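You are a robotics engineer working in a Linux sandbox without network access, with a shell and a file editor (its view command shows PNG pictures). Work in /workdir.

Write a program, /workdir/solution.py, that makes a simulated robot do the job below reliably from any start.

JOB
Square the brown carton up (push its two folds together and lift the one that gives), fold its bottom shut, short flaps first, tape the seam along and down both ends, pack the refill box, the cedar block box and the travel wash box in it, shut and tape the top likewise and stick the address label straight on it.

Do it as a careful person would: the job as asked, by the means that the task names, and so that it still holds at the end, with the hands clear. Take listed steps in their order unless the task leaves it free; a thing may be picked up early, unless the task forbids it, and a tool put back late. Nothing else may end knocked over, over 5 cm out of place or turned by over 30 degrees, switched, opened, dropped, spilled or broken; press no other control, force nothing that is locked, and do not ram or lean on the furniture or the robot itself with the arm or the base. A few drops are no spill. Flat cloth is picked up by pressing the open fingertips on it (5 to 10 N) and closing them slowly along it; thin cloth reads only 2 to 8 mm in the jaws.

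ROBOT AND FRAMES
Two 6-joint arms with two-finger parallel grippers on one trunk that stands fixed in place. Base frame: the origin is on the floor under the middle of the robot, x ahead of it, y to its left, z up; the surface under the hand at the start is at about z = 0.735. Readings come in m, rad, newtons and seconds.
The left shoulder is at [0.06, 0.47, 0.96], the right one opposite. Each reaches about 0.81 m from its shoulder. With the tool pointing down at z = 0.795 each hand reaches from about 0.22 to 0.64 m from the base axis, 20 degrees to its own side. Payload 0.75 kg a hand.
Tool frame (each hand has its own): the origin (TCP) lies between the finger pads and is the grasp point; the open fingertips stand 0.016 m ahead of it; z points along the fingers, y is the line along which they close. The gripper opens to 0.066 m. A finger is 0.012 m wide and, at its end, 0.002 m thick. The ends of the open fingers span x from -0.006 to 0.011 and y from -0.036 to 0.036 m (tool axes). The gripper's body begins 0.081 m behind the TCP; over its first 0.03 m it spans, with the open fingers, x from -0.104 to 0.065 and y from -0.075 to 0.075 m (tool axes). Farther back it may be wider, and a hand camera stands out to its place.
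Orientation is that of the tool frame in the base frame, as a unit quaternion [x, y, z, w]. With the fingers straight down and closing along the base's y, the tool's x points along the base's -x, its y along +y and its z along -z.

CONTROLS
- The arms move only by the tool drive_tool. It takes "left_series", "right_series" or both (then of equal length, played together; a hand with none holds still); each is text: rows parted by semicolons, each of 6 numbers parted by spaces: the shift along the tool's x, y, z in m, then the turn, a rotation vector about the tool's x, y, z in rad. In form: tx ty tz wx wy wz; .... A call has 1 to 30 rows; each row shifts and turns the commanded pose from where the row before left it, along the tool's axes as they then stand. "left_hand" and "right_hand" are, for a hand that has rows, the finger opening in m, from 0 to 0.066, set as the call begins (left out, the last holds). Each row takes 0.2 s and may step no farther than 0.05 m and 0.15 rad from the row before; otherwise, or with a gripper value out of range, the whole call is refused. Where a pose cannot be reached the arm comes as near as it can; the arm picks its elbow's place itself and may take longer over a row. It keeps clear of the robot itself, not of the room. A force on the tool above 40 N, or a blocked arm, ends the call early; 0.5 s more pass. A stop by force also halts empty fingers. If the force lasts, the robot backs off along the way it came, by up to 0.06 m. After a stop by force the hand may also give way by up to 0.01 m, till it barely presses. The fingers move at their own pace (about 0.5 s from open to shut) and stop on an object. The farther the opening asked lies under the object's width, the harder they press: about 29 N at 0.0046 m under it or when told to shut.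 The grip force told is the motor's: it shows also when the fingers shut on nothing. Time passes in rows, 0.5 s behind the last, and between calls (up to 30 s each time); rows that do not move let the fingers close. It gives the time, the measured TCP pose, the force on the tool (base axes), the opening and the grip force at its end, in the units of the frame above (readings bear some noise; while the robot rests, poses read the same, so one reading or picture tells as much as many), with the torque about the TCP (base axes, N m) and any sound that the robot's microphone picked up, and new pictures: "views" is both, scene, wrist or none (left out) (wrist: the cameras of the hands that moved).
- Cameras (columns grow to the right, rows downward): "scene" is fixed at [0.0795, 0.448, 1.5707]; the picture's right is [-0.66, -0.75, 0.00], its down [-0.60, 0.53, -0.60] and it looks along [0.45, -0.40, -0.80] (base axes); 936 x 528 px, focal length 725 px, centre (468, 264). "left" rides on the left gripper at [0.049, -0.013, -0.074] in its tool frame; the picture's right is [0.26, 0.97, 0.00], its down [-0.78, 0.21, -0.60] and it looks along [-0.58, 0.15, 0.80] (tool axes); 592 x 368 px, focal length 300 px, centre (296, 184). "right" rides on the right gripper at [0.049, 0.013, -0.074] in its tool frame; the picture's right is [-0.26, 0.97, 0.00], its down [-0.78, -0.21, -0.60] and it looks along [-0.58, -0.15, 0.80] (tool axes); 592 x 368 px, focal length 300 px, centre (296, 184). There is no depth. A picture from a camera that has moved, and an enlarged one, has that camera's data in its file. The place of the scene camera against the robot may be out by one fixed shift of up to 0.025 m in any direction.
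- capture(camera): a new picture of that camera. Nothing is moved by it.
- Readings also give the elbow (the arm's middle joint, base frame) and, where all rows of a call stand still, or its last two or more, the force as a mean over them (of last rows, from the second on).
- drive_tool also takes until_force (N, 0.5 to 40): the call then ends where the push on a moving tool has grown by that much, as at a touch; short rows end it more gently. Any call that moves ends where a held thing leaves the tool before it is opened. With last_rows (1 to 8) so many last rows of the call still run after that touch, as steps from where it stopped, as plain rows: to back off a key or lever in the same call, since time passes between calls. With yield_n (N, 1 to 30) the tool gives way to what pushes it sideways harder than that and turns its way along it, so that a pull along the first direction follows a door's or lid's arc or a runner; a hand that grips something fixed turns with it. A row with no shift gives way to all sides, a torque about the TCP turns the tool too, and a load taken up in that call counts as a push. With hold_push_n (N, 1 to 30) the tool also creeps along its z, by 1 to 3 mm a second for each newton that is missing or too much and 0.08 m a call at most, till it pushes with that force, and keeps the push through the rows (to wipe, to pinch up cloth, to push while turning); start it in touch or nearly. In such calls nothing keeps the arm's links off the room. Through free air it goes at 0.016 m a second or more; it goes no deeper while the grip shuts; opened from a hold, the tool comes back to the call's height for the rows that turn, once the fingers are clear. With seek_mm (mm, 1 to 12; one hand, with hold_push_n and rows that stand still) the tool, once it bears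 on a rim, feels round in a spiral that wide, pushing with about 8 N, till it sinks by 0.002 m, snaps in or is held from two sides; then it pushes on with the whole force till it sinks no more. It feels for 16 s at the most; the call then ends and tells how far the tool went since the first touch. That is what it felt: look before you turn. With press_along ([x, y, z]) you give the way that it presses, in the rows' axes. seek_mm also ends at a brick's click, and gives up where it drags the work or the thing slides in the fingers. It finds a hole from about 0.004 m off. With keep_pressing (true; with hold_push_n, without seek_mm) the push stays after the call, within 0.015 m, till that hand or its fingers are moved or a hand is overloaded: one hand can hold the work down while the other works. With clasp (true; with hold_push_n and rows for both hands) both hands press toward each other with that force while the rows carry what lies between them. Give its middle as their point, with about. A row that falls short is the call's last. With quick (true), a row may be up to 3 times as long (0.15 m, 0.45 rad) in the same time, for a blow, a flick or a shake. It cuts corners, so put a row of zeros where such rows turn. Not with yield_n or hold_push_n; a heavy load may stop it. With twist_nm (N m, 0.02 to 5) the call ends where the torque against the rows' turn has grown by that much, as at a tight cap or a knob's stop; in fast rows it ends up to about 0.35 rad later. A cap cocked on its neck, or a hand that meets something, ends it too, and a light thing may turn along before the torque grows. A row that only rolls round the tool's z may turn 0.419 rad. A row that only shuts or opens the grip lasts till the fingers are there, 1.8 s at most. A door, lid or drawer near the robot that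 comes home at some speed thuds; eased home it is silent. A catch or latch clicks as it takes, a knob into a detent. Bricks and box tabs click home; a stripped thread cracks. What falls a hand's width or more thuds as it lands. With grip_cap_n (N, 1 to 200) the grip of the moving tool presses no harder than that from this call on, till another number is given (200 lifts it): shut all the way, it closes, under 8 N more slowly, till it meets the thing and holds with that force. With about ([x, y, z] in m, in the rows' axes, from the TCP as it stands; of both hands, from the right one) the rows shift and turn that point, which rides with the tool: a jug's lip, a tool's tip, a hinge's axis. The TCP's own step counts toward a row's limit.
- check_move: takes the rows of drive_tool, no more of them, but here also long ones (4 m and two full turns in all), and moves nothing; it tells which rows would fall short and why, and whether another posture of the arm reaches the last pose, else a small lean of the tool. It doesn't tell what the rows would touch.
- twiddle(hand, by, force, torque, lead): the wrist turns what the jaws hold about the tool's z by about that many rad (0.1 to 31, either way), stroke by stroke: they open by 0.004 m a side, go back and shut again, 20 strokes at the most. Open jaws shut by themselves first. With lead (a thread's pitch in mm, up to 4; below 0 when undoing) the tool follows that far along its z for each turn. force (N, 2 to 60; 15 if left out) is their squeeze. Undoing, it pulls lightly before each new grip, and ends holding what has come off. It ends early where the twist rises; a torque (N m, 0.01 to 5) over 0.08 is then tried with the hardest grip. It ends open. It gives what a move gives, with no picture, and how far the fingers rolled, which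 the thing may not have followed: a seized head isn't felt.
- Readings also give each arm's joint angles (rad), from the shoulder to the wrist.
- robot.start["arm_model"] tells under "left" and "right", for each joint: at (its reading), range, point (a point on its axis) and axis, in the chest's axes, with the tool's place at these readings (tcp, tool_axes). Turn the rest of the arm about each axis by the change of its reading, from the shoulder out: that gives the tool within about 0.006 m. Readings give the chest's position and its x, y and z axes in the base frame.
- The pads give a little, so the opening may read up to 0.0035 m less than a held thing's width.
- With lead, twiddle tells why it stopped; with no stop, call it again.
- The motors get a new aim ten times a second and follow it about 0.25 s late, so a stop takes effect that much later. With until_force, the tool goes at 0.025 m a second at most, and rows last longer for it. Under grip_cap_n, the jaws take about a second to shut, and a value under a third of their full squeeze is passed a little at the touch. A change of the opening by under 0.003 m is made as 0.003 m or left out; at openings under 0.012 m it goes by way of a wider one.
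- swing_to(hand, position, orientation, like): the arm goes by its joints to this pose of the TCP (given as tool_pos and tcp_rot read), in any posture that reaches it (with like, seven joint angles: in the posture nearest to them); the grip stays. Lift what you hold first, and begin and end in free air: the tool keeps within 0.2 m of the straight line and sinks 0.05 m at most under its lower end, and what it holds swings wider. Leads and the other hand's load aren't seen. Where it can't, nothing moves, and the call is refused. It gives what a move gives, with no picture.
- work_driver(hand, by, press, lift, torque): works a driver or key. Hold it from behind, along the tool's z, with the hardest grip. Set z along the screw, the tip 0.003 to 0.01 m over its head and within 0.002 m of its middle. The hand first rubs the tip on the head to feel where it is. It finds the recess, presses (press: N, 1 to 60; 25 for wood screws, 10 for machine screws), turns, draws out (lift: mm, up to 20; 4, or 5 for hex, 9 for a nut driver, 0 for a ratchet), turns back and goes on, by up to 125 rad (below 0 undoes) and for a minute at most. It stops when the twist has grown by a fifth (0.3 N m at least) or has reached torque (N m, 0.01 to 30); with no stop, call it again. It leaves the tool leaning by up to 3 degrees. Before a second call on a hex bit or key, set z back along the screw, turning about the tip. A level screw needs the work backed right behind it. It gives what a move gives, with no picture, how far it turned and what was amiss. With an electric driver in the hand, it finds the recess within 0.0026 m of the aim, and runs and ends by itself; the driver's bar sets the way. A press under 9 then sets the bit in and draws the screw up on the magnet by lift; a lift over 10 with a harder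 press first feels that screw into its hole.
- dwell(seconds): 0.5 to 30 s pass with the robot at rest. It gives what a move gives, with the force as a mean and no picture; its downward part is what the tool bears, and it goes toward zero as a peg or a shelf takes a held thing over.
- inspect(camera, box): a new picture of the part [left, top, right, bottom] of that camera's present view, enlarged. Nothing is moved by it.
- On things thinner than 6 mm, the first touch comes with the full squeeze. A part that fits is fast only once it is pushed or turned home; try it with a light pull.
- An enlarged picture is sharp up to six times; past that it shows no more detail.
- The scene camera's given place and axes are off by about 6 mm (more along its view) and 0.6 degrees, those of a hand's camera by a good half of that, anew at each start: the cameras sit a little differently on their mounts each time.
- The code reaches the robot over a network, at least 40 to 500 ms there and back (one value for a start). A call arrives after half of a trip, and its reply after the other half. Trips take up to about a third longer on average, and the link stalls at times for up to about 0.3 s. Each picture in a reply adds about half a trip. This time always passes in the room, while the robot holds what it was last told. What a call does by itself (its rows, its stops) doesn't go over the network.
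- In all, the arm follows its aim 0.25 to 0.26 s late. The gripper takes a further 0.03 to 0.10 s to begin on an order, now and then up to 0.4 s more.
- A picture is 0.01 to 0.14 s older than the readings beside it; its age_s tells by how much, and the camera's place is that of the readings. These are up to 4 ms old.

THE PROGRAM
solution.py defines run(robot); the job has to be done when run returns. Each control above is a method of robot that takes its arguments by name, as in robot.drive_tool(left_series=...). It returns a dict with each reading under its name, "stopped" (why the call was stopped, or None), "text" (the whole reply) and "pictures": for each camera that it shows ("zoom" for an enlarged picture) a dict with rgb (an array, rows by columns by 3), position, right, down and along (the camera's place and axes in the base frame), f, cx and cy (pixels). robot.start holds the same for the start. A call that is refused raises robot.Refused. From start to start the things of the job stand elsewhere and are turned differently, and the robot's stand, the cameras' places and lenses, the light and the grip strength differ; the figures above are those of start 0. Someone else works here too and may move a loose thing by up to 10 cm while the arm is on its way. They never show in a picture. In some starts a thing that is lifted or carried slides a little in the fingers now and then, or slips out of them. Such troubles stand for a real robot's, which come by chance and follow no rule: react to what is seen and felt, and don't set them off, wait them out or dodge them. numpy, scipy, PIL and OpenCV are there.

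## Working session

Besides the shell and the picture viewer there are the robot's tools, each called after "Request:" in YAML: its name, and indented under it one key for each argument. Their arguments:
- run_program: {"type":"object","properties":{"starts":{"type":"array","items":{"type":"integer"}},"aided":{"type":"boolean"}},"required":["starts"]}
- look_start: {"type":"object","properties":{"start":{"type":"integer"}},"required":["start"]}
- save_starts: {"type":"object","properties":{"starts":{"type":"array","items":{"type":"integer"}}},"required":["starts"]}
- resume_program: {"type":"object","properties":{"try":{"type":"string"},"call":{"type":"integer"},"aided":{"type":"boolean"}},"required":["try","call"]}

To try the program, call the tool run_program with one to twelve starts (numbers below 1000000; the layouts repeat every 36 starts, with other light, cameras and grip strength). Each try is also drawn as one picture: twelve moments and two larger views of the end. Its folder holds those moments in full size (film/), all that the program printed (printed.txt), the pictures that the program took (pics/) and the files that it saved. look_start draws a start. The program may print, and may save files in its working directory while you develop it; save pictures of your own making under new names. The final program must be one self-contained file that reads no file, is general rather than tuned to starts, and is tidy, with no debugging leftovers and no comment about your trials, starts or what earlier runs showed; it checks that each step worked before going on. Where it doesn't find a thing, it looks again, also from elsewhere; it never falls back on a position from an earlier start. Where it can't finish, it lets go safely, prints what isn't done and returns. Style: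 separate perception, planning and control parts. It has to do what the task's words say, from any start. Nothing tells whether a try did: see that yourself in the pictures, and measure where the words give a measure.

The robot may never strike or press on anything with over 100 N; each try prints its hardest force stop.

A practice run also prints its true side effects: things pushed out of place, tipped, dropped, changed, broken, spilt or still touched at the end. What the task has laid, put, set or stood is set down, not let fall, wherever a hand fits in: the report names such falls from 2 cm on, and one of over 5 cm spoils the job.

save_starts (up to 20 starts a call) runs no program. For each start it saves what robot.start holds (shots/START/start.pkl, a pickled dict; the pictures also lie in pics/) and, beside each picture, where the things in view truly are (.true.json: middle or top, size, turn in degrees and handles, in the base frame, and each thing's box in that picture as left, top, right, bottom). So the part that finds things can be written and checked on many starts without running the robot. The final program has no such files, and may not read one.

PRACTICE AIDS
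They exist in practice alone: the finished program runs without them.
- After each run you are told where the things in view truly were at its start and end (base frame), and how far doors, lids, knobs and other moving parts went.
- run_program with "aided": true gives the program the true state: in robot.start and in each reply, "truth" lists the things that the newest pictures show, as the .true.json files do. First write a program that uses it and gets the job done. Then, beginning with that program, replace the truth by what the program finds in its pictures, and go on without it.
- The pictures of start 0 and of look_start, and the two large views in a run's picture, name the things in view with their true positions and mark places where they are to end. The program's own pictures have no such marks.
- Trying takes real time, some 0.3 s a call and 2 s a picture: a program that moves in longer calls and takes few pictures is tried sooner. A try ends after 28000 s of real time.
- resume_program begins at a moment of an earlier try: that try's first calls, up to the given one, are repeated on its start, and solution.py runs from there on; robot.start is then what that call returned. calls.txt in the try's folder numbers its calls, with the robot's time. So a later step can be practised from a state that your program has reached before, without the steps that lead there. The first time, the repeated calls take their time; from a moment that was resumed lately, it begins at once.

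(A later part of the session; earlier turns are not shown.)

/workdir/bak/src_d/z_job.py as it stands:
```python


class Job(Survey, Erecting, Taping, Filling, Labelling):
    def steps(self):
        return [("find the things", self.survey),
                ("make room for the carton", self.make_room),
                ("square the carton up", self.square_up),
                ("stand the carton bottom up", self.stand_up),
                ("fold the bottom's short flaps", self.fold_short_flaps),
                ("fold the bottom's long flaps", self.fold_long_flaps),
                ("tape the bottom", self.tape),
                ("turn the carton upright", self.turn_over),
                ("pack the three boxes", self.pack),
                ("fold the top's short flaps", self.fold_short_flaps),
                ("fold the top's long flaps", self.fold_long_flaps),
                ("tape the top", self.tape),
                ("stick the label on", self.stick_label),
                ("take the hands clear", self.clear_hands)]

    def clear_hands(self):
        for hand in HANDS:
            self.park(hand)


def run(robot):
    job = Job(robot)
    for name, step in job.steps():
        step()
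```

```bash
cd /workdir && cat src/d_plan.py src/e_poses.py
```

```text
# ----------------------------------------------------------------------------
# Planning: free ways for the arms, and places to look from
# ----------------------------------------------------------------------------
Obstacle = namedtuple("Obstacle", "pose low high")
BASE_FRAME = Pose(np.zeros(3), np.eye(3))
FURNITURE = [Obstacle(BASE_FRAME, vec(-2, -2, 0), vec(2, 2, TABLE)),
             Obstacle(BASE_FRAME, vec(-2, -2, 0), vec(0.17, 2, 0.82)),
             Obstacle(BASE_FRAME, vec(-2, -2, 0), vec(2, -0.7, 3))]
SOUGHT_HEIGHT = {"leaflet": 0.27, "carton": 0.28}
JOINT_COST = vec(1.5, 1.5, 1.2, 0.6, 0.8, 0.4)
HAND_CAMERA = {hand: Pose(vec(0.049, 0.013 * side, -0.074),
                          frame(vec(-0.58, -0.15 * side, 0.8), vec(-0.26 * side, 0.97, 0)))
               for hand, side in MIRROR.items()}


def joint_line(start, end, step):
    count = int(np.abs((end - start) * JOINT_COST).max() / step) + 1
    return np.linspace(start, end, count + 1)


def around(pose, corners):
    local = (corners - pose.p) @ pose.R
    return Obstacle(pose, local.min(0), local.max(0))


def room(hand, centres, radii, obstacles):
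    """Least distance of an arm's balls from the obstacles, and of its hand from its own base."""
    centres, radii = centres[..., 2:, :], radii[2:]
    base = np.linalg.norm(centres - SHOULDER[hand] + 0.06 * Z, axis=-1) - 0.1
    gaps = [np.where(np.arange(len(radii)) > 7, base, 1)]
    for pose, low, high in obstacles:
        local = (centres - pose.p) @ pose.R
        outside = np.maximum(low - local, local - high)
        gaps.append(np.linalg.norm(np.maximum(outside, 0), axis=-1) + np.minimum(outside.max(-1), 0))
    return (np.min(gaps, 0) - radii).min(-1)


class Planner:
    def __init__(self, world, arms):
        self.world, self.arms = world, arms
        self.random = np.random.default_rng(2)

    def obstacles(self, ignore):
        found = list(FURNITURE)
        for name, region in self.world.sought.items():
            height = SOUGHT_HEIGHT.get(name, 0.08)
            found.append(Obstacle(BASE_FRAME, *np.c_[region.x, region.y, (0, TABLE + height)]))
        for name in sorted(self.world.known.difference(ignore)):
            pose, corners = self.world.place(name), self.world.corners(name)
            if name == "leaflet":
                face = Pose((corners[0] + corners[2]) / 2, frame(corners[1] - corners[0], pose.R[:, 0]))
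                found.append(Obstacle(face, vec(-0.21, 0, 0), vec(0.21, 0.3, 0.297)))
            elif name == "gun":
                found += [around(pose, pose.p + part @ pose.R.T) for part in self.world.things[name].pieces]
            else:
                found.append(around(pose, corners))
        return found

    def clearance(self, hand, joints, ignore=()):
        """Least distance of an arm, and of what it holds, from everything else, for each posture."""
        arm, other = self.arms[hand], self.arms[OTHER[hand]]
        centres, radii = arm_balls(hand, np.atleast_2d(joints), arm.opening, arm.held)
        others, sizes = arm_balls(other.hand, other.joints, other.opening, other.held)
        apart = (np.linalg.norm(centres[:, :, None] - others, axis=-1) - sizes).min(-1) - radii
        return np.minimum(room(hand, centres, radii, self.obstacles(ignore)), apart.min(-1) - 0.01)

    def can_take(self, hand, pose, opening, obstacles, margin=0.003):
        """Whether an arm by itself can comfortably take a pose."""
        joints = postures(hand, pose)[0]
        return (reach(hand, pose) < 0.593 and joint_margin(joints) > 0.1 and joints[4] > 0.25
                and room(hand, *arm_balls(hand, joints, opening), obstacles) > margin)

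    def route(self, hand, start, end, ignore=(), margin=0.035):
        """Postures between which the arm may move by its joints, the last one being `end`."""
        ends = np.array([start, end])
        tight = self.clearance(hand, ends, ignore) - 0.004

        def free(first, second):
            line = joint_line(first, second, 0.05)
            away = np.abs((line[:, None] - ends) * JOINT_COST).max(-1)
            needed = np.minimum((tight + 0.06 * away).min(1), margin)
            return bool((self.clearance(hand, line, ignore) > needed).all())

        def length(*stops):
            return np.linalg.norm(np.diff(stops, axis=0) * JOINT_COST, axis=1).sum()

        if free(start, end):
            return [end]
        for spread in (0.3, 0.5, 0.8):
            share = np.clip(self.random.uniform(-0.3, 1.3, (600, 1)), 0, 1)
            vias = start + share * (end - start) + self.random.normal(0, spread, (600, 6)) * (
                self.random.uniform(0.3, 1, (600, 1)))
            vias = np.clip(vias, JOINT_LOW + 0.3, JOINT_HIGH - 0.3)
            if min(start[4], end[4]) > 0:
                vias[:, 4] = np.maximum(vias[:, 4], 0.25)
            vias = sorted(vias[self.clearance(hand, vias, ignore) > margin],
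                          key=lambda via: length(start, via, end))[:150]
            firsts, lasts = [], []
            for via in vias:
                reached, leads = free(start, via), free(via, end)
                if reached and leads:
                    return [via, end]
                firsts += [via] * reached
                lasts += [via] * leads
            for first, last in sorted(((a, b) for a in firsts[:12] for b in lasts[:12]),
                                      key=lambda pair: length(start, *pair, end)):
                if free(first, last):
                    return [first, last, end]
        raise Failed(f"there is no free way for the {hand} arm")

    def viewpoint(self, hand, points, near, distance, loose, side):
        """A free posture, as like `near` as may be, in which the hand's camera shows the points from that side."""
        mount = HAND_CAMERA[hand]

        def cost(joints):
            tool = tool_pose(hand, joints)
            local = ((points - tool.p[:, None]) @ tool.R - mount.p) @ mount.R
            depth = np.maximum(local[..., 2], 0.02)
            across, down = local[..., 0] / depth, local[..., 1] / depth
            beyond = (np.maximum(np.abs(across) - 0.8, 0) + np.maximum(-down - 0.5, 0)
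                      + np.maximum(down + 0.15 - 0.35 * ramp(-np.abs(across), -0.4, -0.2), 0))
            sight = tool.p + tool.R @ mount.p - points.mean(0)
            aside = np.linalg.norm(side) - sight @ side / np.linalg.norm(sight, axis=1)
            return (12 * aside + 12 * np.minimum(beyond, 1.5).mean(1) + 3 * np.log(depth.mean(1) / distance) ** 2
                    + np.square((joints - near) * JOINT_COST).sum(1) / loose
                    + 300 * np.maximum(0.045 - self.clearance(hand, joints), 0)
                    + 20 * np.maximum(0.3 - joints[:, 4] * np.sign(near[4]), 0))

        best = near[None]
        for spread in np.geomspace(0.6, 0.04, 9):
            tried = best[self.random.integers(len(best), size=250)] + self.random.normal(0, spread, (250, 6))
            tried = np.clip(np.vstack([best, tried]), JOINT_LOW + vec(0.15, 0.15, 0.55, 0.15, 0.15, 0.15),
                            JOINT_HIGH - 0.15)
            best = tried[np.argsort(cost(tried))[:15]]
        return best[0]


# ----------------------------------------------------------------------------
# Planning: hand poses for each piece of work
# ----------------------------------------------------------------------------
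DOWN = frame(-Z, -X)
PARKED = {"left": Pose(vec(0.27, 0.6, 1.08), DOWN), "right": Pose(vec(0.26, -0.55, 1.1), DOWN)}
# Where the standing carton is worked on (x, y, yaw): both arms reach all of its seam there.
WORK_SPOT = {"bottom up": vec(0.345, -0.035, np.radians(-34.5)), "upright": vec(0.355, 0, np.radians(-33))}
LEFT_FOLD, RIGHT_FOLD = -0.11, 0.26
ROLLER_IN_HAND = GUN_IN_HAND.p + GUN_IN_HAND.R @ GUN_ROLLER
GUN_BALLS = [np.r_[GUN_IN_HAND.p + GUN_IN_HAND.R @ vec(x, y, 0), radius] for x, y, radius in (
    (0.035, 0.01, 0.062), (0.1, -0.02, 0.042), (0.135, -0.045, 0.036), (-0.125, -0.017, 0.03))]
GUN_HANDLE = 0.023

# How a box is held: the tool's lean along it and across it, and how far the tips are behind its middle.
Grasp = namedtuple("Grasp", "lean roll offset")
MOVING_GRASPS = sorted((Grasp(lean, roll, 0) for lean in range(-35, 56, 5) for roll in range(-20, 21, 5)),
                       key=lambda grasp: abs(grasp.lean - 15) + 2.5 * abs(grasp.roll))
# How a box goes in: its grasp, the rail's place along the carton, and the height of what it rests on.
Packing = namedtuple("Packing", "grasp rail floor")
PACKING = {"refill box": Packing(Grasp(-5, 0, -0.025), -0.022, 0.008),
           "travel wash box": Packing(Grasp(22, 0, 0.008), 0.012, 0.008),
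           "cedar block box": Packing(Grasp(15, 0, 0), -0.028, 0.048)}
# How the label is taken: the tool's pitch, which of its sides is up, and the wrist's posture.
LabelHold = namedtuple("LabelHold", "pitch side flipped")
LABEL_DEPTH, LABEL_LIFT, LABEL_ACROSS = 0.019, 0.1, -0.035


def chisel(inward, tilt, x_near, lean=0):
    """Points down and by `tilt` along `inward`, closes in that plane, and leans toward its x by `lean`."""
    side = np.cross(Z, inward)
    return frame(swing(-Z, inward, tilt), side * np.sign(side @ x_near)) @ spin(1, -np.radians(lean))


def slanted(forward, lean):
    """Points down and by `lean` along `forward`, and closes across that plane."""
    return frame(swing(-Z, forward, lean), -forward)


def backed_off(pose, distance):
    return shifted(pose, -distance * pose.R[:, 2])


def box_pose(state, grasp):
    """The tool's pose on a box that lies at (x, y, yaw)."""
    forward, roll = heading(state[2]), np.radians(grasp.roll)
    tips = vec(state[0], state[1], TABLE + 0.014 + 0.012 * abs(np.sin(roll))) - grasp.offset * forward
    return tips_at(tips, slanted(forward, grasp.lean) @ spin(0, roll))


def gun_grasp(place, lean=35):
    """The tool's pose on the handle of the lying gun."""
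    forward = place.R[:, 0]
    pointing = swing(-Z, forward, lean)
    return Pose(place.p + place.R @ vec(-0.058, -0.017, GUN_HEIGHT) + 0.008 * pointing, frame(pointing, forward))


def label_grasp(place, hold, depth, height):
    """The tool's pose with its tips `depth` past the free edge of the label and `height` over it."""
    forward, side = place.R[:, 0], place.R[:, 1]
    tips = place.p + (depth - LABEL_SIZE[0] / 2) * forward + (LABEL_HEIGHT + height) * Z
    return tips_at(tips, frame(swing(forward, -Z, hold.pitch), -hold.side * side))


class Site:
    """The carton's axes on the table, and hand poses that are given in them."""

    def __init__(self, state, stance="lying"):
        self.state, self.stance = vec(*state[:3]), stance
        self.centre, self.along = vec(state[0], state[1], TABLE), heading(state[2])
        self.across = np.cross(Z, self.along)
        self.short_hinge = carton_middle(stance) + SHORT_HINGE
        self.long_hinge = carton_middle(stance) + LONG_HINGE
        self.top = self.long_hinge + CARD

    def at(self, along, across, height):
        return self.centre + along * self.along + across * self.across + height * Z

    def local(self, point):
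        return (point - self.centre) @ np.column_stack([self.along, self.across, Z])

    def area(self, along, across):
        return np.array([self.at(a, b, 0) for a in along for b in across])

    def solid(self):
        """The standing carton, with its long flaps half shut, as an obstacle."""
        half = vec(HALF_LENGTH + CARD, HALF_WIDTH + CARD, self.top + 0.05)
        return Obstacle(Pose(self.centre, spin(2, self.state[2])), -half, half)

    def toward(self, other, share):
        return Site(self.state + share * (other.state - self.state), self.stance)

    def drag_finger(self, hand, height):
        """The shut fingers on top of the flat carton, near the fold on their own side."""
        tips = self.at(LEFT_FOLD + 0.03 if hand == "left" else RIGHT_FOLD - 0.03, -0.045, height)
        return tips_at(tips, slanted(unit(flat(tips - SHOULDER[hand])), 8))

    def fold_finger(self, hand, along, height, tilt=25):
        """On a fold of the flat carton: the shut left fingers, or the outer one of the open right hand."""
        inward = -MIRROR[hand] * self.along
        spread = WIDE_OPEN / 2 * swing(inward, Z, tilt) * (hand == "right")
        return tips_at(self.at(along, 0, height) + spread, chisel(inward, tilt, -X))

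    def flap_pinch(self, hinge, pitch, lean=28):
        """On the middle of a long flap that points to the robot at a pitch of 0, and up at 90."""
        to_hinge = swing(self.across, -Z, pitch)
        return Pose(hinge - 0.053 * to_hinge, frame(swing(to_hinge, self.along, lean), -self.along))

    def short_flap_pad(self, hand, angle, radius, gap, tilt, opening):
        """The pad of the outer finger on the outside of a short flap that is folded by `angle`."""
        inward = -MIRROR[hand] * self.along
        pad = (self.at(MIRROR[hand] * (HALF_LENGTH + CARD / 2), 0, self.short_hinge)
               + radius * swing(Z, inward, angle) + gap * swing(-inward, Z, angle))
        return tips_at(pad + opening / 2 * swing(inward, Z, tilt), self.over_end(hand, tilt))

    def over_end(self, hand, tilt):
        return chisel(-MIRROR[hand] * self.along, tilt, -MIRROR[hand] * self.across, 13 * (hand == "right"))

    def astride_end(self, hand, inset, height):
        """The open fingers astride an end wall."""
        tips = self.at(MIRROR[hand] * (HALF_LENGTH + CARD / 2 - inset), 0.012, self.short_hinge + height)
        return tips_at(tips, self.over_end(hand, 0))

    def end_pinch(self, side, angle):
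        """On the near end of the front (-1) or back (1) long flap, which is folded by `angle`."""
        flap = swing(Z, -side * self.across, angle)
        tips = self.at(0.021 - HALF_LENGTH, side * (HALF_WIDTH + CARD / 2), self.long_hinge) + 0.05 * flap
        return tips_at(tips, frame(swing(-flap, self.along, 67), flap))

    def long_flap_press(self, side, angle, height=0.0):
        """The shut right fingers on the front (-1) or back (1) long flap."""
        inward = -side * self.across
        tips = (self.at(0.03, side * HALF_WIDTH, self.long_hinge + height) + 0.055 * swing(Z, inward, angle)
                + CARD * swing(-inward, Z, angle))
        return tips_at(tips, chisel(self.across, 12, self.along, 5))

    def astride_seam(self, along, across, height, lean=35):
        """The left hand from the near end, one finger on each long flap."""
        return tips_at(self.at(along, across, self.top + height), frame(swing(-Z, self.along, lean), self.along))

    def side_hold(self, along, across, height):
        """The left hand from behind the carton, out of the tape gun's way."""
        return tips_at(self.at(along, across, self.top + height), frame(swing(-Z, -self.across, 45), Z))

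    def roller(self, gun, along, height, lean, roll=0):
        """The hand that holds the gun, with the roller over the seam; the handle leans back by `lean`."""
        forward, back = swing(-Z, -self.along, lean), swing(self.along, -Z, lean)
        orientation = turn(np.radians(roll) * back) @ frame(np.cross(forward, back), forward) @ gun.R.T
        return Pose(self.at(along, 0, self.top + height) - orientation @ (gun.p + gun.R @ GUN_ROLLER), orientation)

    def clasp(self, hand, height, turned, gap=0.0):
        """Shut fingers on the middle of a long wall, rolled with the carton."""
        inward = MIRROR[hand] * self.across
        roll = np.radians(MIRROR[hand] * (turned + (88 if hand == "left" else -92)))
        return tips_at(self.at(0, 0, height) - (HALF_WIDTH + CARD + gap) * inward,
                       frame(swing(inward, -Z, 10), -Z) @ spin(2, roll))

    def inside(self, slew, lean, along, height):
        """The left hand along the open carton's diagonal, given by the middle of the gripper's rail."""
        orientation = slanted(swing(self.along, -self.across, slew), lean)
        return Pose(self.at(along, 0, height) + 0.091 * orientation[:, 2], orientation)

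    def label_hold(self, hold, along, height):
        """The right hand with the label over the front flap; it is centred at an `along` of zero."""
        tips = self.at(along + LABEL_SIZE[0] / 2 - LABEL_DEPTH, LABEL_ACROSS, self.top + height)
        return tips_at(tips, frame(swing(-self.along, -Z, 28), hold.side * self.across))


class Layout:
    """Decides where the things have to lie for the work, and how to take them."""

    def __init__(self, world, planner):
        self.world, self.planner = world, planner

    def others(self, *names):
        return [self.world.corners(name) for name in sorted(self.world.known.difference(names))]

    def gun_place(self, home, stance):
        """The place nearest to its home where the gun can be taken beside the standing carton."""
        obstacles = self.planner.obstacles(["gun", "carton"]) + [Site(WORK_SPOT[stance], stance).solid()]
        gun, others = self.world.things["gun"], self.others("gun", "carton", "flat carton")
        shifts = itertools.product(np.arange(-0.06, 0.061, 0.01), np.arange(-0.1, 0.011, 0.01),
                                   np.radians(np.arange(-15, 16, 5)))
        for shift in sorted(shifts, key=lambda shift: np.linalg.norm(vec(1, 1, 0.15) * shift)):
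            state = home + shift
            corners, moved = gun.corners(state), np.linalg.norm(shift) > 1e-3
            if moved and (corners[:, 0].min() < 0.25 or corners[:, 1].min() < -0.67
                          or min(footprint_gap(corners, other) for other in others) < 0.02):
                continue
            if self.planner.can_take("right", gun_grasp(gun.pose(state)), 0.055, obstacles[1:], 0.015):
                return state
        return home

    def label_hold(self):
        """The flattest way of taking the label that leaves the hand room and lets it reach the carton."""
        obstacles, place = self.planner.obstacles(["label"]), self.world.place("label")
        site = Site(self.world.estimate["carton"], "upright")

        def merit(hold):
            stops = ((-0.02, 0.06), (-0.015, 0.01), (LABEL_DEPTH, 0), (0, LABEL_LIFT))
            poses = [label_grasp(place, hold, *stop) for stop in stops]
            joints = np.array([postures("right", pose)[hold.flipped] for pose in poses])
            sticking = postures("right", site.label_hold(hold, 0, 0.01))[0]
            free = min(room("right", *arm_balls("right", joints, 0.02), obstacles).min(), 0.012)
            margin = min(joint_margin(joints), joint_margin(sticking), np.abs(joints[:, 4]).min(), 0.25)
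            return 100 * free + 10 * margin - 0.01 * hold.pitch - 0.1 * hold.flipped + 0.02 * hold.side

        return max((LabelHold(*hold) for hold in itertools.product(range(16, 37, 4), (1, -1), (0, 1))), key=merit)

    def flat_place(self):
        """The nearest place for the flat carton at which both hands can work on its folds."""
        here, gun = self.world.estimate["flat carton"], self.world.corners("gun")
        places = [vec(*place) for place in itertools.product(
            np.arange(0.4, 0.461, 0.01), np.arange(0.03, 0.151, 0.01), np.radians(np.arange(-98, -83, 2)))]
        places.sort(key=lambda place: np.linalg.norm(vec(1, 1, 0.2) * (place - here)))
        obstacles = self.planner.obstacles(["flat carton", *BOX_SIZES])[len(FURNITURE):]
        for place in places:
            site = Site(place)
            finger = postures("right", site.fold_finger("right", RIGHT_FOLD + 0.016, 0))[0]
            if (footprint_gap(site.area((0, RIGHT_FOLD), (-0.14, 0.14)), gun) > 0.015
                    and room("right", *arm_balls("right", finger, WIDE_OPEN), obstacles) > 0.004):
                return place
        return places[0]

    def work_areas(self):
        """The parts of the table that have to be free of boxes, each with its margin."""
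        upright = Site(WORK_SPOT["upright"])
        areas = [(Site(spot).area((-0.113, 0.113), (-0.078, 0.078)), 0.04) for spot in WORK_SPOT.values()]
        areas.append((upright.area((-0.04, 0.04), (0, 0.2)), 0.02))
        if "flat carton" in self.world.known:
            place = self.flat_place()
            swept = np.vstack([self.world.corners("flat carton"), self.world.things["flat carton"].corners(place)])
            areas += [(swept, 0.012), (Site(place).area((LEFT_FOLD - 0.08, 0), (-0.035, 0.035)), 0.01)]
        return areas

    def in_the_way(self, name):
        corners = self.world.corners(name)
        return any(footprint_gap(corners, area) < margin for area, margin in self.work_areas())

    def box_holds(self, hand, state, grasps, obstacles):
        """The box's states, seen from either end, and the grasps in which a hand can take it."""
        for grasp in grasps:
            ends = [state + vec(0, 0, half) for half in (0, np.pi)]
            for end in sorted(ends, key=lambda end: abs(postures(hand, box_pose(end, grasp))[0][5])):
                pose = box_pose(end, grasp)
                if all(self.planner.can_take(hand, shifted(pose, lift * Z), WIDE_OPEN, obstacles)
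                       for lift in (0, 0.06)):
                    yield end, grasp

    def packing_obstacles(self, name):
        if "carton" in self.world.known:
            return self.planner.obstacles([name])
        return self.planner.obstacles([name, "flat carton"]) + [Site(WORK_SPOT["upright"], "upright").solid()]

    def packing_hold(self, name):
        return next(self.box_holds("left", self.world.estimate[name], [PACKING[name].grasp],
                                   self.packing_obstacles(name)), None)

    def box_move(self, name):
        """The hand, the box's state, the grasp and the new place for carrying a box elsewhere."""
        obstacles = self.planner.obstacles([name])
        for hand in HANDS:
            holds = list(self.box_holds(hand, self.world.estimate[name], MOVING_GRASPS, obstacles))
            for end, grasp in holds[::len(holds) // 10 + 1]:
                place = self.box_place(name, hand, end, grasp)
                if place is not None:
                    return hand, end, grasp, place
        raise Failed(f"there is no way to move the {name}")

    def box_place(self, name, hand, state, grasp):
        """A free place for a box: one to pack it from, or one to pass it on to the left hand."""
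        obstacles, box = self.planner.obstacles([name]), self.world.things[name]
        if hand == "left":
            areas = self.work_areas() + [(corners, 0.04) for corners in self.others(name, "flat carton")]
            next_grasps, next_obstacles = [PACKING[name].grasp], self.packing_obstacles(name)
        else:
            areas = [(corners, 0.005) for corners in self.others(name)]
            next_grasps, next_obstacles = MOVING_GRASPS[::3], obstacles
        places = [vec(*place) for place in itertools.product(
            np.arange(0.3, 0.61, 0.02), np.arange(-0.1, 0.51, 0.02), np.radians(np.arange(-120, 121, 15)))]
        for place in sorted(places, key=lambda place: np.linalg.norm(place[:2] - state[:2])
                            + 0.05 * abs(wrap(place[2] - state[2]))):
            corners, outward = box.corners(place), unit(flat(place - SHOULDER["left"]))
            if (corners[:, 0].min() > 0.26
                    and all(footprint_gap(corners, area) > margin + 0.015 for area, margin in areas)
                    and all(self.planner.can_take(hand, shifted(box_pose(place, grasp), lift * Z), WIDE_OPEN, obstacles)
                            for lift in (0, 0.06))
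                    and all(any(self.box_holds("left", place + spare * outward, next_grasps, next_obstacles))
                            for spare in (0.015, -0.015))):
                return place
        return None
```

```bash
cd /workdir && cat src/f_control.py src/z_job.py
```

```text
# ----------------------------------------------------------------------------
# Control: soft arms that follow paths and press with a wanted force
# ----------------------------------------------------------------------------
JOINT_STIFFNESS = vec(78, 400, 160, 80, 110, 20)
JOINT_LAG = vec(4.5, 12.5, 8, 2.8, 2.2, 4.5) * 1e-3
Payload = namedtuple("Payload", "weight centre contact")
NO_PAYLOAD = Payload(0, np.zeros(3), np.zeros(3))
GUN_PAYLOAD = Payload(5, GUN_IN_HAND.p + 0.01 * GUN_IN_HAND.R[:, 0], ROLLER_IN_HAND)


def between(first, second, share):
    return Pose(first.p + share * (second.p - first.p),
                first.R @ turn(share * turn_between(first.R, second.R)))


def step_count(first, second, shift, angle):
    return max(1, int(np.ceil(max(np.linalg.norm(second.p - first.p) / shift,
                                  np.linalg.norm(turn_between(first.R, second.R)) / angle) - 1e-6)))


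class Arm:
    """What one arm was told and what it reads. Poses and `joints` are true ones, not the motors'."""

    def __init__(self, hand, world, reading):
        self.hand, self.world = hand, world
        self.read(reading)
        self.goal, self.trim = self.motors, np.zeros(6)
        self.carry(None)
        self.stopped()

    def carry(self, name, balls=(), payload=NO_PAYLOAD):
        """Takes up what the hand holds, and the balls that cover it."""
        self.cargo, self.held, self.payload = name, balls, payload
        self.width, self.origin = self.opening, self.aim
        self.world.known.discard(name)

    def read(self, reading):
        hand = self.hand
        pose = Pose(vec(*reading[hand + "_tool_pos"]),
                    Rotation.from_quat(reading[hand + "_tcp_rot"]).as_matrix())
        self.motors = nearest_posture(hand, pose, np.delete(reading[hand + "_joint angles"], 2))
        self.opening = reading[hand + "_grip_width"]
        self.squeeze = reading[hand + "_grasp_force"]
        self.felt = vec(*reading[hand + "_wrist_force"])

    @property
    def joints(self):
        return self.world.true_joints(self.hand, self.motors)

    @property
    def aimed_joints(self):
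        return self.world.true_joints(self.hand, self.goal)

    @property
    def pose(self):
        return tool_pose(self.hand, self.joints)

    @property
    def aim(self):
        return tool_pose(self.hand, self.aimed_joints)

    @property
    def tips(self):
        return self.pose.p + FINGERTIP * self.pose.R[:, 2]

    @property
    def push(self):
        """The force with which the hand, or what it holds, presses; reckoned from how far the joints give."""
        lever = self.aim.R @ self.payload.contact
        slopes = jacobian(self.hand, self.goal)
        give = (slopes[:3] + np.cross(slopes[3:].T, lever).T).T / (JOINT_STIFFNESS * JOINT_LAG)[:, None]
        return self.force + np.linalg.lstsq(give, (self.goal - self.motors) / JOINT_LAG, rcond=None)[0]

    def motors_for(self, joints):
        return 2 * joints - self.world.true_joints(self.hand, joints)

    def command_for(self, goal, way, force):
        """The pose to command so that the arm, with its sag and friction, gets to the goal and presses."""
        rotation = tool_pose(self.hand, goal).R
        weight, centre, contact = self.payload
        load = np.r_[force + weight * Z,
                     np.cross(rotation @ contact, force) + np.cross(rotation @ centre, weight * Z)]
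        stretch = UPPER_ARM * np.sin(goal[1] + UPPER_ARM_BEND) + FOREARM * np.sin(goal[1] + goal[2])
        sag = vec(0, 0.015 + 0.052 * (stretch - 0.45), 0.008, 0, 0.004, 0)
        joints = goal + JOINT_LAG * way - sag + self.trim + jacobian(self.hand, goal).T @ load / JOINT_STIFFNESS
        return tool_pose(self.hand, np.clip(joints, JOINT_LOW + vec(0.01, 0.01, 0.19, 0.01, 0.01, 0.01),
                                            JOINT_HIGH - 0.01))

    def plan(self, goals, force):
        """Goal, way of the joints and command for each row, while the force goes to the given one."""
        rows, last, way = [], self.goal, self.way
        for count, goal in enumerate(goals, 1):
            way = np.clip(way + np.clip((goal - last) / 0.002, -1, 1), -1, 1)
            pressing = self.force + (force - self.force) * count / len(goals)
            rows.append((goal, way, self.command_for(goal, way, pressing)))
            last = goal
        return rows

    def stopped(self, on_line=None):
        """Takes up that the robot has set the command back to about where the tool is."""
        self.goal, self.way, self.force, self.in_step = self.motors, np.zeros(6), NO_FORCE, False
        measured = tool_pose(self.hand, self.motors)
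        if on_line is None:
            self.command = between(measured, self.command_for(self.motors, self.way, NO_FORCE), 0.5)
        else:
            first, second = on_line
            line = second.p - first.p
            self.command = Pose(first.p + line * ((measured.p - first.p) @ line) / (line @ line + 1e-10), second.R)


class Control:
    def __init__(self, robot, world):
        self.robot, self.world = robot, world
        self.arms = {hand: Arm(hand, world, robot.start) for hand in HANDS}
        self.planner = Planner(world, self.arms)
        self.sounds = []

    def call(self, tool, **arguments):
        try:
            reply = getattr(self.robot, tool)(**arguments)
        except self.robot.Refused as refusal:
            raise Failed(f"the robot refused a call: {refusal}") from refusal
        if "left_tool_pos" in reply:
            for arm in self.arms.values():
                arm.read(reply)
        for line in re.findall(r"heard: (.*)", reply["text"]):
            self.sounds += line.split(", ")
        return reply

    def view(self, picture, camera):
        return self.world.view(picture, camera, {hand: arm.motors for hand, arm in self.arms.items()},
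                               {hand: arm.opening for hand, arm in self.arms.items()})

    def capture(self, camera):
        return self.view(self.call("capture", camera=camera)["pictures"][camera], camera)

    def get_in_step(self, hand):
        """Gives the arm an absolute command, so that the rows after it start from a known pose."""
        arm = self.arms[hand]
        command = arm.command_for(arm.goal, arm.way, NO_FORCE)
        with contextlib.suppress(Failed):
            self.call("swing_to", hand=hand, position=command.p.tolist(),
                      orientation=Rotation.from_matrix(command.R).as_quat().tolist(),
                      like=np.insert(arm.goal, 2, 0).tolist())
            arm.command, arm.in_step = command, True

    def play(self, goals, grip=None, force=None, **options):
        """Runs the arms through equally many sets of motor angles. Tells whether they got to the end."""
        arms = [self.arms[hand] for hand in goals]
        grip, force = grip or {}, force or {}
        plans = [arm.plan(goals[arm.hand], force.get(arm.hand, arm.force)) for arm in arms]
        rows = [[(arm.goal, arm.way, arm.command) for arm in arms]]
        for row in zip(*plans):
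            last = rows[-1]
            count = max(step_count(old[2], new[2], 0.048, 0.145) for old, new in zip(last, row))
            rows += [[(new[0], new[1], between(old[2], new[2], part / count)) for old, new in zip(last, row)]
                     for part in range(1, count + 1)]
        for arm in arms:
            arm.force = force.get(arm.hand, arm.force)
        for start in range(0, len(rows) - 1, 30):
            chunk = rows[start:start + 31]
            for index, arm in enumerate(arms):
                poses = [row[index][2] for row in chunk]
                options[arm.hand + "_series"] = "; ".join(
                    " ".join(f"{value:.6f}" for value in np.r_[(new.p - old.p) @ old.R, turn_between(old.R, new.R)])
                    for old, new in zip(poses, poses[1:]))
                if arm.hand in grip:
                    options[arm.hand + "_hand"] = grip[arm.hand]
                arm.goal, arm.way, arm.command = chunk[-1][index]
            reply = self.call("drive_tool", views="none", **options)
            dev_motion(arms, reply)
            halt = reply["stopped"] or ""
            short = [arm for arm in arms if f"{arm.hand} hand out of reach" in reply["text"]]
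            for index, arm in enumerate(arms):
                if "row's line" in halt:
                    row = int(re.search(r"row (\d+)", halt).group(1))
                    arm.stopped((chunk[row - 1][index][2], chunk[row][index][2]))
                elif halt or arm in short:
                    arm.stopped()
            for arm in arms:
                cargo = arm.cargo
                if cargo and ("left the tool" in halt or arm.opening < arm.width - 0.012):
                    self.world.lose(cargo, arm.tips)
                    arm.carry(None)
                    raise Failed(f"the {cargo} slipped out of the hand")
            if halt or short:
                return False
        return True

    def move_both(self, paths, speed=0.03, turning=0.12, hold=0, **options):
        """Moves the tools along straight lines through their poses; speeds are in m and rad per row."""
        paths = {hand: [self.arms[hand].aim] + ([path] if isinstance(path, Pose) else list(path))
                 for hand, path in paths.items()}
        joints = {hand: [self.arms[hand].aimed_joints] for hand in paths}
        for leg in range(len(next(iter(paths.values()))) - 1):
            count = max(step_count(*path[leg:leg + 2], speed, turning) for path in paths.values())
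            for hand, path in paths.items():
                for part in range(1, count + 1):
                    pose = between(*path[leg:leg + 2], part / count)
                    joints[hand].append(nearest_posture(hand, pose, joints[hand][-1]))
        goals = {hand: [self.arms[hand].motors_for(q) for q in series[1:] + series[-1:] * hold]
                 for hand, series in joints.items()}
        arrived = self.play(goals, **options)
        for hand, path in paths.items():
            if not arrived and np.linalg.norm(self.arms[hand].pose.p - path[-1].p) > 0.03:
                raise Failed(f"the {hand} hand was stopped on its way")
        return arrived

    def move(self, hand, path, grip=None, force=None, **options):
        return self.move_both({hand: path}, grip=None if grip is None else {hand: grip},
                              force=None if force is None else {hand: force}, **options)

    def shift(self, hand, shift, **options):
        return self.move(hand, shifted(self.arms[hand].aim, shift), **options)

    def stay(self, hands, rows, **options):
        """Keeps the aim while the grip or the force changes."""
        return self.play({hand: [self.arms[hand].goal] * rows for hand in hands}, **options)

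    def grip(self, hand, opening, rows=4, most=200):
        """Opens or shuts the fingers, which press with `most` newtons at the most from then on."""
        self.stay([hand], rows, grip={hand: opening}, grip_cap_n=most)

    def settle(self, *hands, tolerance=0.0015):
        """Trims the command until the tools, in free air, are where they are aimed."""
        for _ in range(2):
            arms = [arm for arm in map(self.arms.get, hands) if np.linalg.norm(arm.pose.p - arm.aim.p) > tolerance]
            for arm in arms:
                error = arm.goal - arm.motors
                error[np.abs(error) < 0.002] = 0
                arm.trim = arm.trim + np.clip(error * np.where(error * arm.way > 0, 0.9, 0.6), -0.03, 0.03)
                arm.way = np.where(error, np.sign(error), arm.way)
            if arms:
                self.stay([arm.hand for arm in arms], 1)

    def touch_down(self, hands, most=0.026):
        """Goes on lowering tools in short steps until each stays behind, and then aims at that height."""
        def lag(hand):
            return self.arms[hand].pose.p[2] - self.arms[hand].aim.p[2]

        least = {hand: lag(hand) for hand in hands}
        for _ in range(int(most / 0.002)):
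            dev("  lag", [(lag(hand), self.arms[hand].felt[2]) for hand in hands])
            least = {hand: min(least[hand], lag(hand)) for hand in hands}
            free = [hand for hand in hands if lag(hand) < least[hand] + 0.0035]
            if not free:
                self.move_both({hand: shifted(self.arms[hand].aim, lag(hand) * Z) for hand in hands})
                return
            self.move_both({hand: shifted(self.arms[hand].aim, -0.002 * Z) for hand in free})
        raise Failed("the hand found nothing to touch")

    def travel(self, hand, target, grip=None, ignore=(), flipped=False):
        """Goes round everything to a pose or to true joint angles."""
        arm = self.arms[hand]
        end = postures(hand, target)[flipped] if isinstance(target, Pose) else target
        if joint_margin(end) < 0:
            raise Failed(f"the {hand} arm cannot take the pose it needs")
        for _ in range(3):
            if not arm.in_step:
                self.get_in_step(hand)
            arm.opening = max(arm.opening, grip or 0)
            stops = [arm.aimed_joints] + self.planner.route(hand, arm.aimed_joints, end, ignore)
            line = np.vstack([joint_line(a, b, 0.01)[1:] for a, b in zip(stops, stops[1:])])
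            poses, picked = tool_pose(hand, np.vstack([stops[0], line])), [0]
            for index in range(1, len(line)):
                last = picked[-1]
                if (np.linalg.norm(poses.p[index] - poses.p[last]) > 0.033
                        or np.vdot(poses.R[index], poses.R[last]) < 1 + 2 * np.cos(0.115)
                        or np.abs(line[index] - line[last]).max() > 0.13):
                    picked.append(index)
            goals = [arm.motors_for(line[index - 1]) for index in picked[1:] + [len(line)]]
            arm.trim = np.zeros(6)
            arrived = self.play({hand: goals}, None if grip is None else {hand: grip}, {hand: NO_FORCE})
            if arrived and np.abs(arm.motors - arm.goal).max() < 0.3:
                return
            arm.stopped()
        raise Failed(f"the {hand} arm did not get where it was sent")


class Eyes:
    """Takes pictures, from other places if need be, and brings the estimate up to date."""

    def __init__(self, control):
        self.control, self.world, self.planner = control, control.world, control.planner
        self.random = np.random.default_rng(3)

    def examine(self, view, names):
        found = {name for name in names if self.world.see(view, name)}
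        dev_seen(self.world, view, names, found)
        return found

    def zoom(self, points):
        """An enlarged scene picture that shows the points."""
        view = self.control.view(self.control.robot.start["pictures"]["scene"], "scene")
        pixels = view.project(self.world.camera_pose(view), points)[0]
        size = vec(*view.size[::-1])
        half = size * np.clip(((np.ptp(pixels, axis=0) + 40) / size).max(), 0.2, 0.99) / 2
        middle = np.clip((pixels.min(0) + pixels.max(0)) / 2, half, size - half - 1)
        box = [int(value) for value in np.r_[middle - half, middle + half]]
        return self.control.view(self.control.call("inspect", camera="scene", box=box)["pictures"]["zoom"], "scene")

    def glance(self, hand, name):
        """Looks at a thing from where the hand is, and trusts this picture over the earlier ones."""
        self.world.estimate.loosen(name, np.r_[0.002, 0.002, 0.01, np.zeros(len(self.world.estimate[name]) - 3)])
        return bool(self.examine(self.control.capture(hand), [name]))

    def look(self, hand, points, roam=0.0, distance=0.3, side=NO_FORCE):
        """A picture of a place from near the present posture or, with `roam`, from a varied one."""
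        near = self.control.arms[hand].joints
        if roam or side.any() or near[4] < 0:
            tips = flat(0.6 * points.mean(0) + 0.4 * SHOULDER[hand]) + 1.02 * Z
            near = postures(hand, Pose(tips, DOWN))[0]
            near = near + roam * self.random.uniform(-1, 1, 6) * vec(0.3, 0.3, 0.4, 1.2, 0.6, 2)
        near = np.clip(near, JOINT_LOW + 0.3, JOINT_HIGH - 0.3)
        near[4] = max(near[4], 0.3)
        self.control.travel(hand, self.planner.viewpoint(hand, points, near, distance, 1 + roam + 3 * side.any(), side))
        self.control.stay([hand], 1)
        return self.control.capture(hand)

    def locate(self, name, hand):
        """Finds a thing again with a hand's camera; it need not be where it was."""
        for attempt in range(6):
            corners = self.world.corners(name)
            points = corners[::len(corners) // 24 + 1]
            if attempt:
                self.examine(self.control.capture("scene"), [name])
                self.world.estimate.loosen(name, self.world.estimate.spread(name) + 0.003 * attempt)
            if self.examine(self.look(hand, points, min(attempt / 2, 1), 0.3 + 0.03 * attempt), [name]):
                return
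        raise Failed(f"the {name} is not to be found")




class Recovering(Taping, Filling):
    """What is done between a step that went wrong and its next attempt."""

    def withdraw(self):
        """Stops pressing, puts back what is still held, and takes the hands out of the work."""
        self.control.stay(HANDS, 2, force={hand: NO_FORCE for hand in HANDS})
        for action in (self.back_out, self.put_back, self.park):
            for hand in HANDS:
                with contextlib.suppress(Failed):
                    action(hand)

    def back_out(self, hand):
        arm = self.arms[hand]
        if not arm.cargo and 0.001 < arm.opening < 0.025:
            self.control.grip(hand, 0.04)
        if self.planner.clearance(hand, arm.joints)[0] < 0.02:
            pose = backed_off(arm.pose, 0.055 - 0.04 * abs(arm.pose.R[2, 2]))
            self.control.move(hand, [pose, shifted(pose, max(TABLE + 0.29 - pose.p[2], 0) * Z)], speed=0.015)

    def put_back(self, hand):
        arm = self.arms[hand]
        if arm.cargo == "gun":
            self.put_gun_back()
        elif arm.cargo not in (None, "label"):
            self.set_down(hand, arm.origin)

    def look_again(self):
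        """Finds out how the carton now stands, and where things that have fallen lie."""
        if "carton" in self.world.known and self.world.carton.stance != "lying":
            flaps = self.estimate["carton"][4:]
            shut = self.world.carton.stance in self.joined
            self.estimate.loosen("carton", np.r_[0.015, 0.015, 0.1, 0.05, np.where(flaps > 0.1, 0.3 * (not shut), 0)])
            for hand in HANDS[::-1]:
                self.eyes.locate("carton", hand)
                self.park(hand)
        if set(self.world.sought) - {"leaflet"} and self.gun_home is not None:
            raise Failed("not found: " + ", ".join(sorted(self.world.sought)))


class Job(Survey, Erecting, Labelling, Recovering):
    ATTEMPTS = 5

    def steps(self):
        return [("find the things", self.survey),
                ("make room for the carton", self.make_room),
                ("square the carton up", self.square_up),
                ("stand the carton bottom up", self.stand_up),
                ("fold the bottom's short flaps", self.fold_short_flaps),
                ("fold the bottom's long flaps", self.fold_long_flaps),
                ("tape the bottom", self.tape),
                ("turn the carton upright", self.turn_over),
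                ("pack the three boxes", self.pack),
                ("fold the top's short flaps", self.fold_short_flaps),
                ("fold the top's long flaps", self.fold_long_flaps),
                ("tape the top", self.tape),
                ("stick the label on", self.stick_label),
                ("take the hands clear", self.clear_hands)]

    def clear_hands(self):
        for hand in HANDS:
            self.park(hand)

    def attempt(self, step):
        """Does a step, anew after each trouble; gives the last trouble if it never worked."""
        trouble = None
        for _ in range(self.ATTEMPTS):
            try:
                if trouble:
                    self.look_again()
                step()
                return None
            except Failed as error:
                trouble = str(error)
                dev_trouble(trouble)
                self.withdraw()
                dev_save()
        return trouble


def run(robot):
    job = Job(robot)
    steps = job.steps()
    for done, (_, step) in enumerate(steps):
        trouble = job.attempt(step)
        if trouble:
            print(f"Stopped because {trouble}. Not done: " + "; ".join(name for name, _ in steps[done:]) + ".")
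            return
    print("The carton is packed, taped and labelled.")
```

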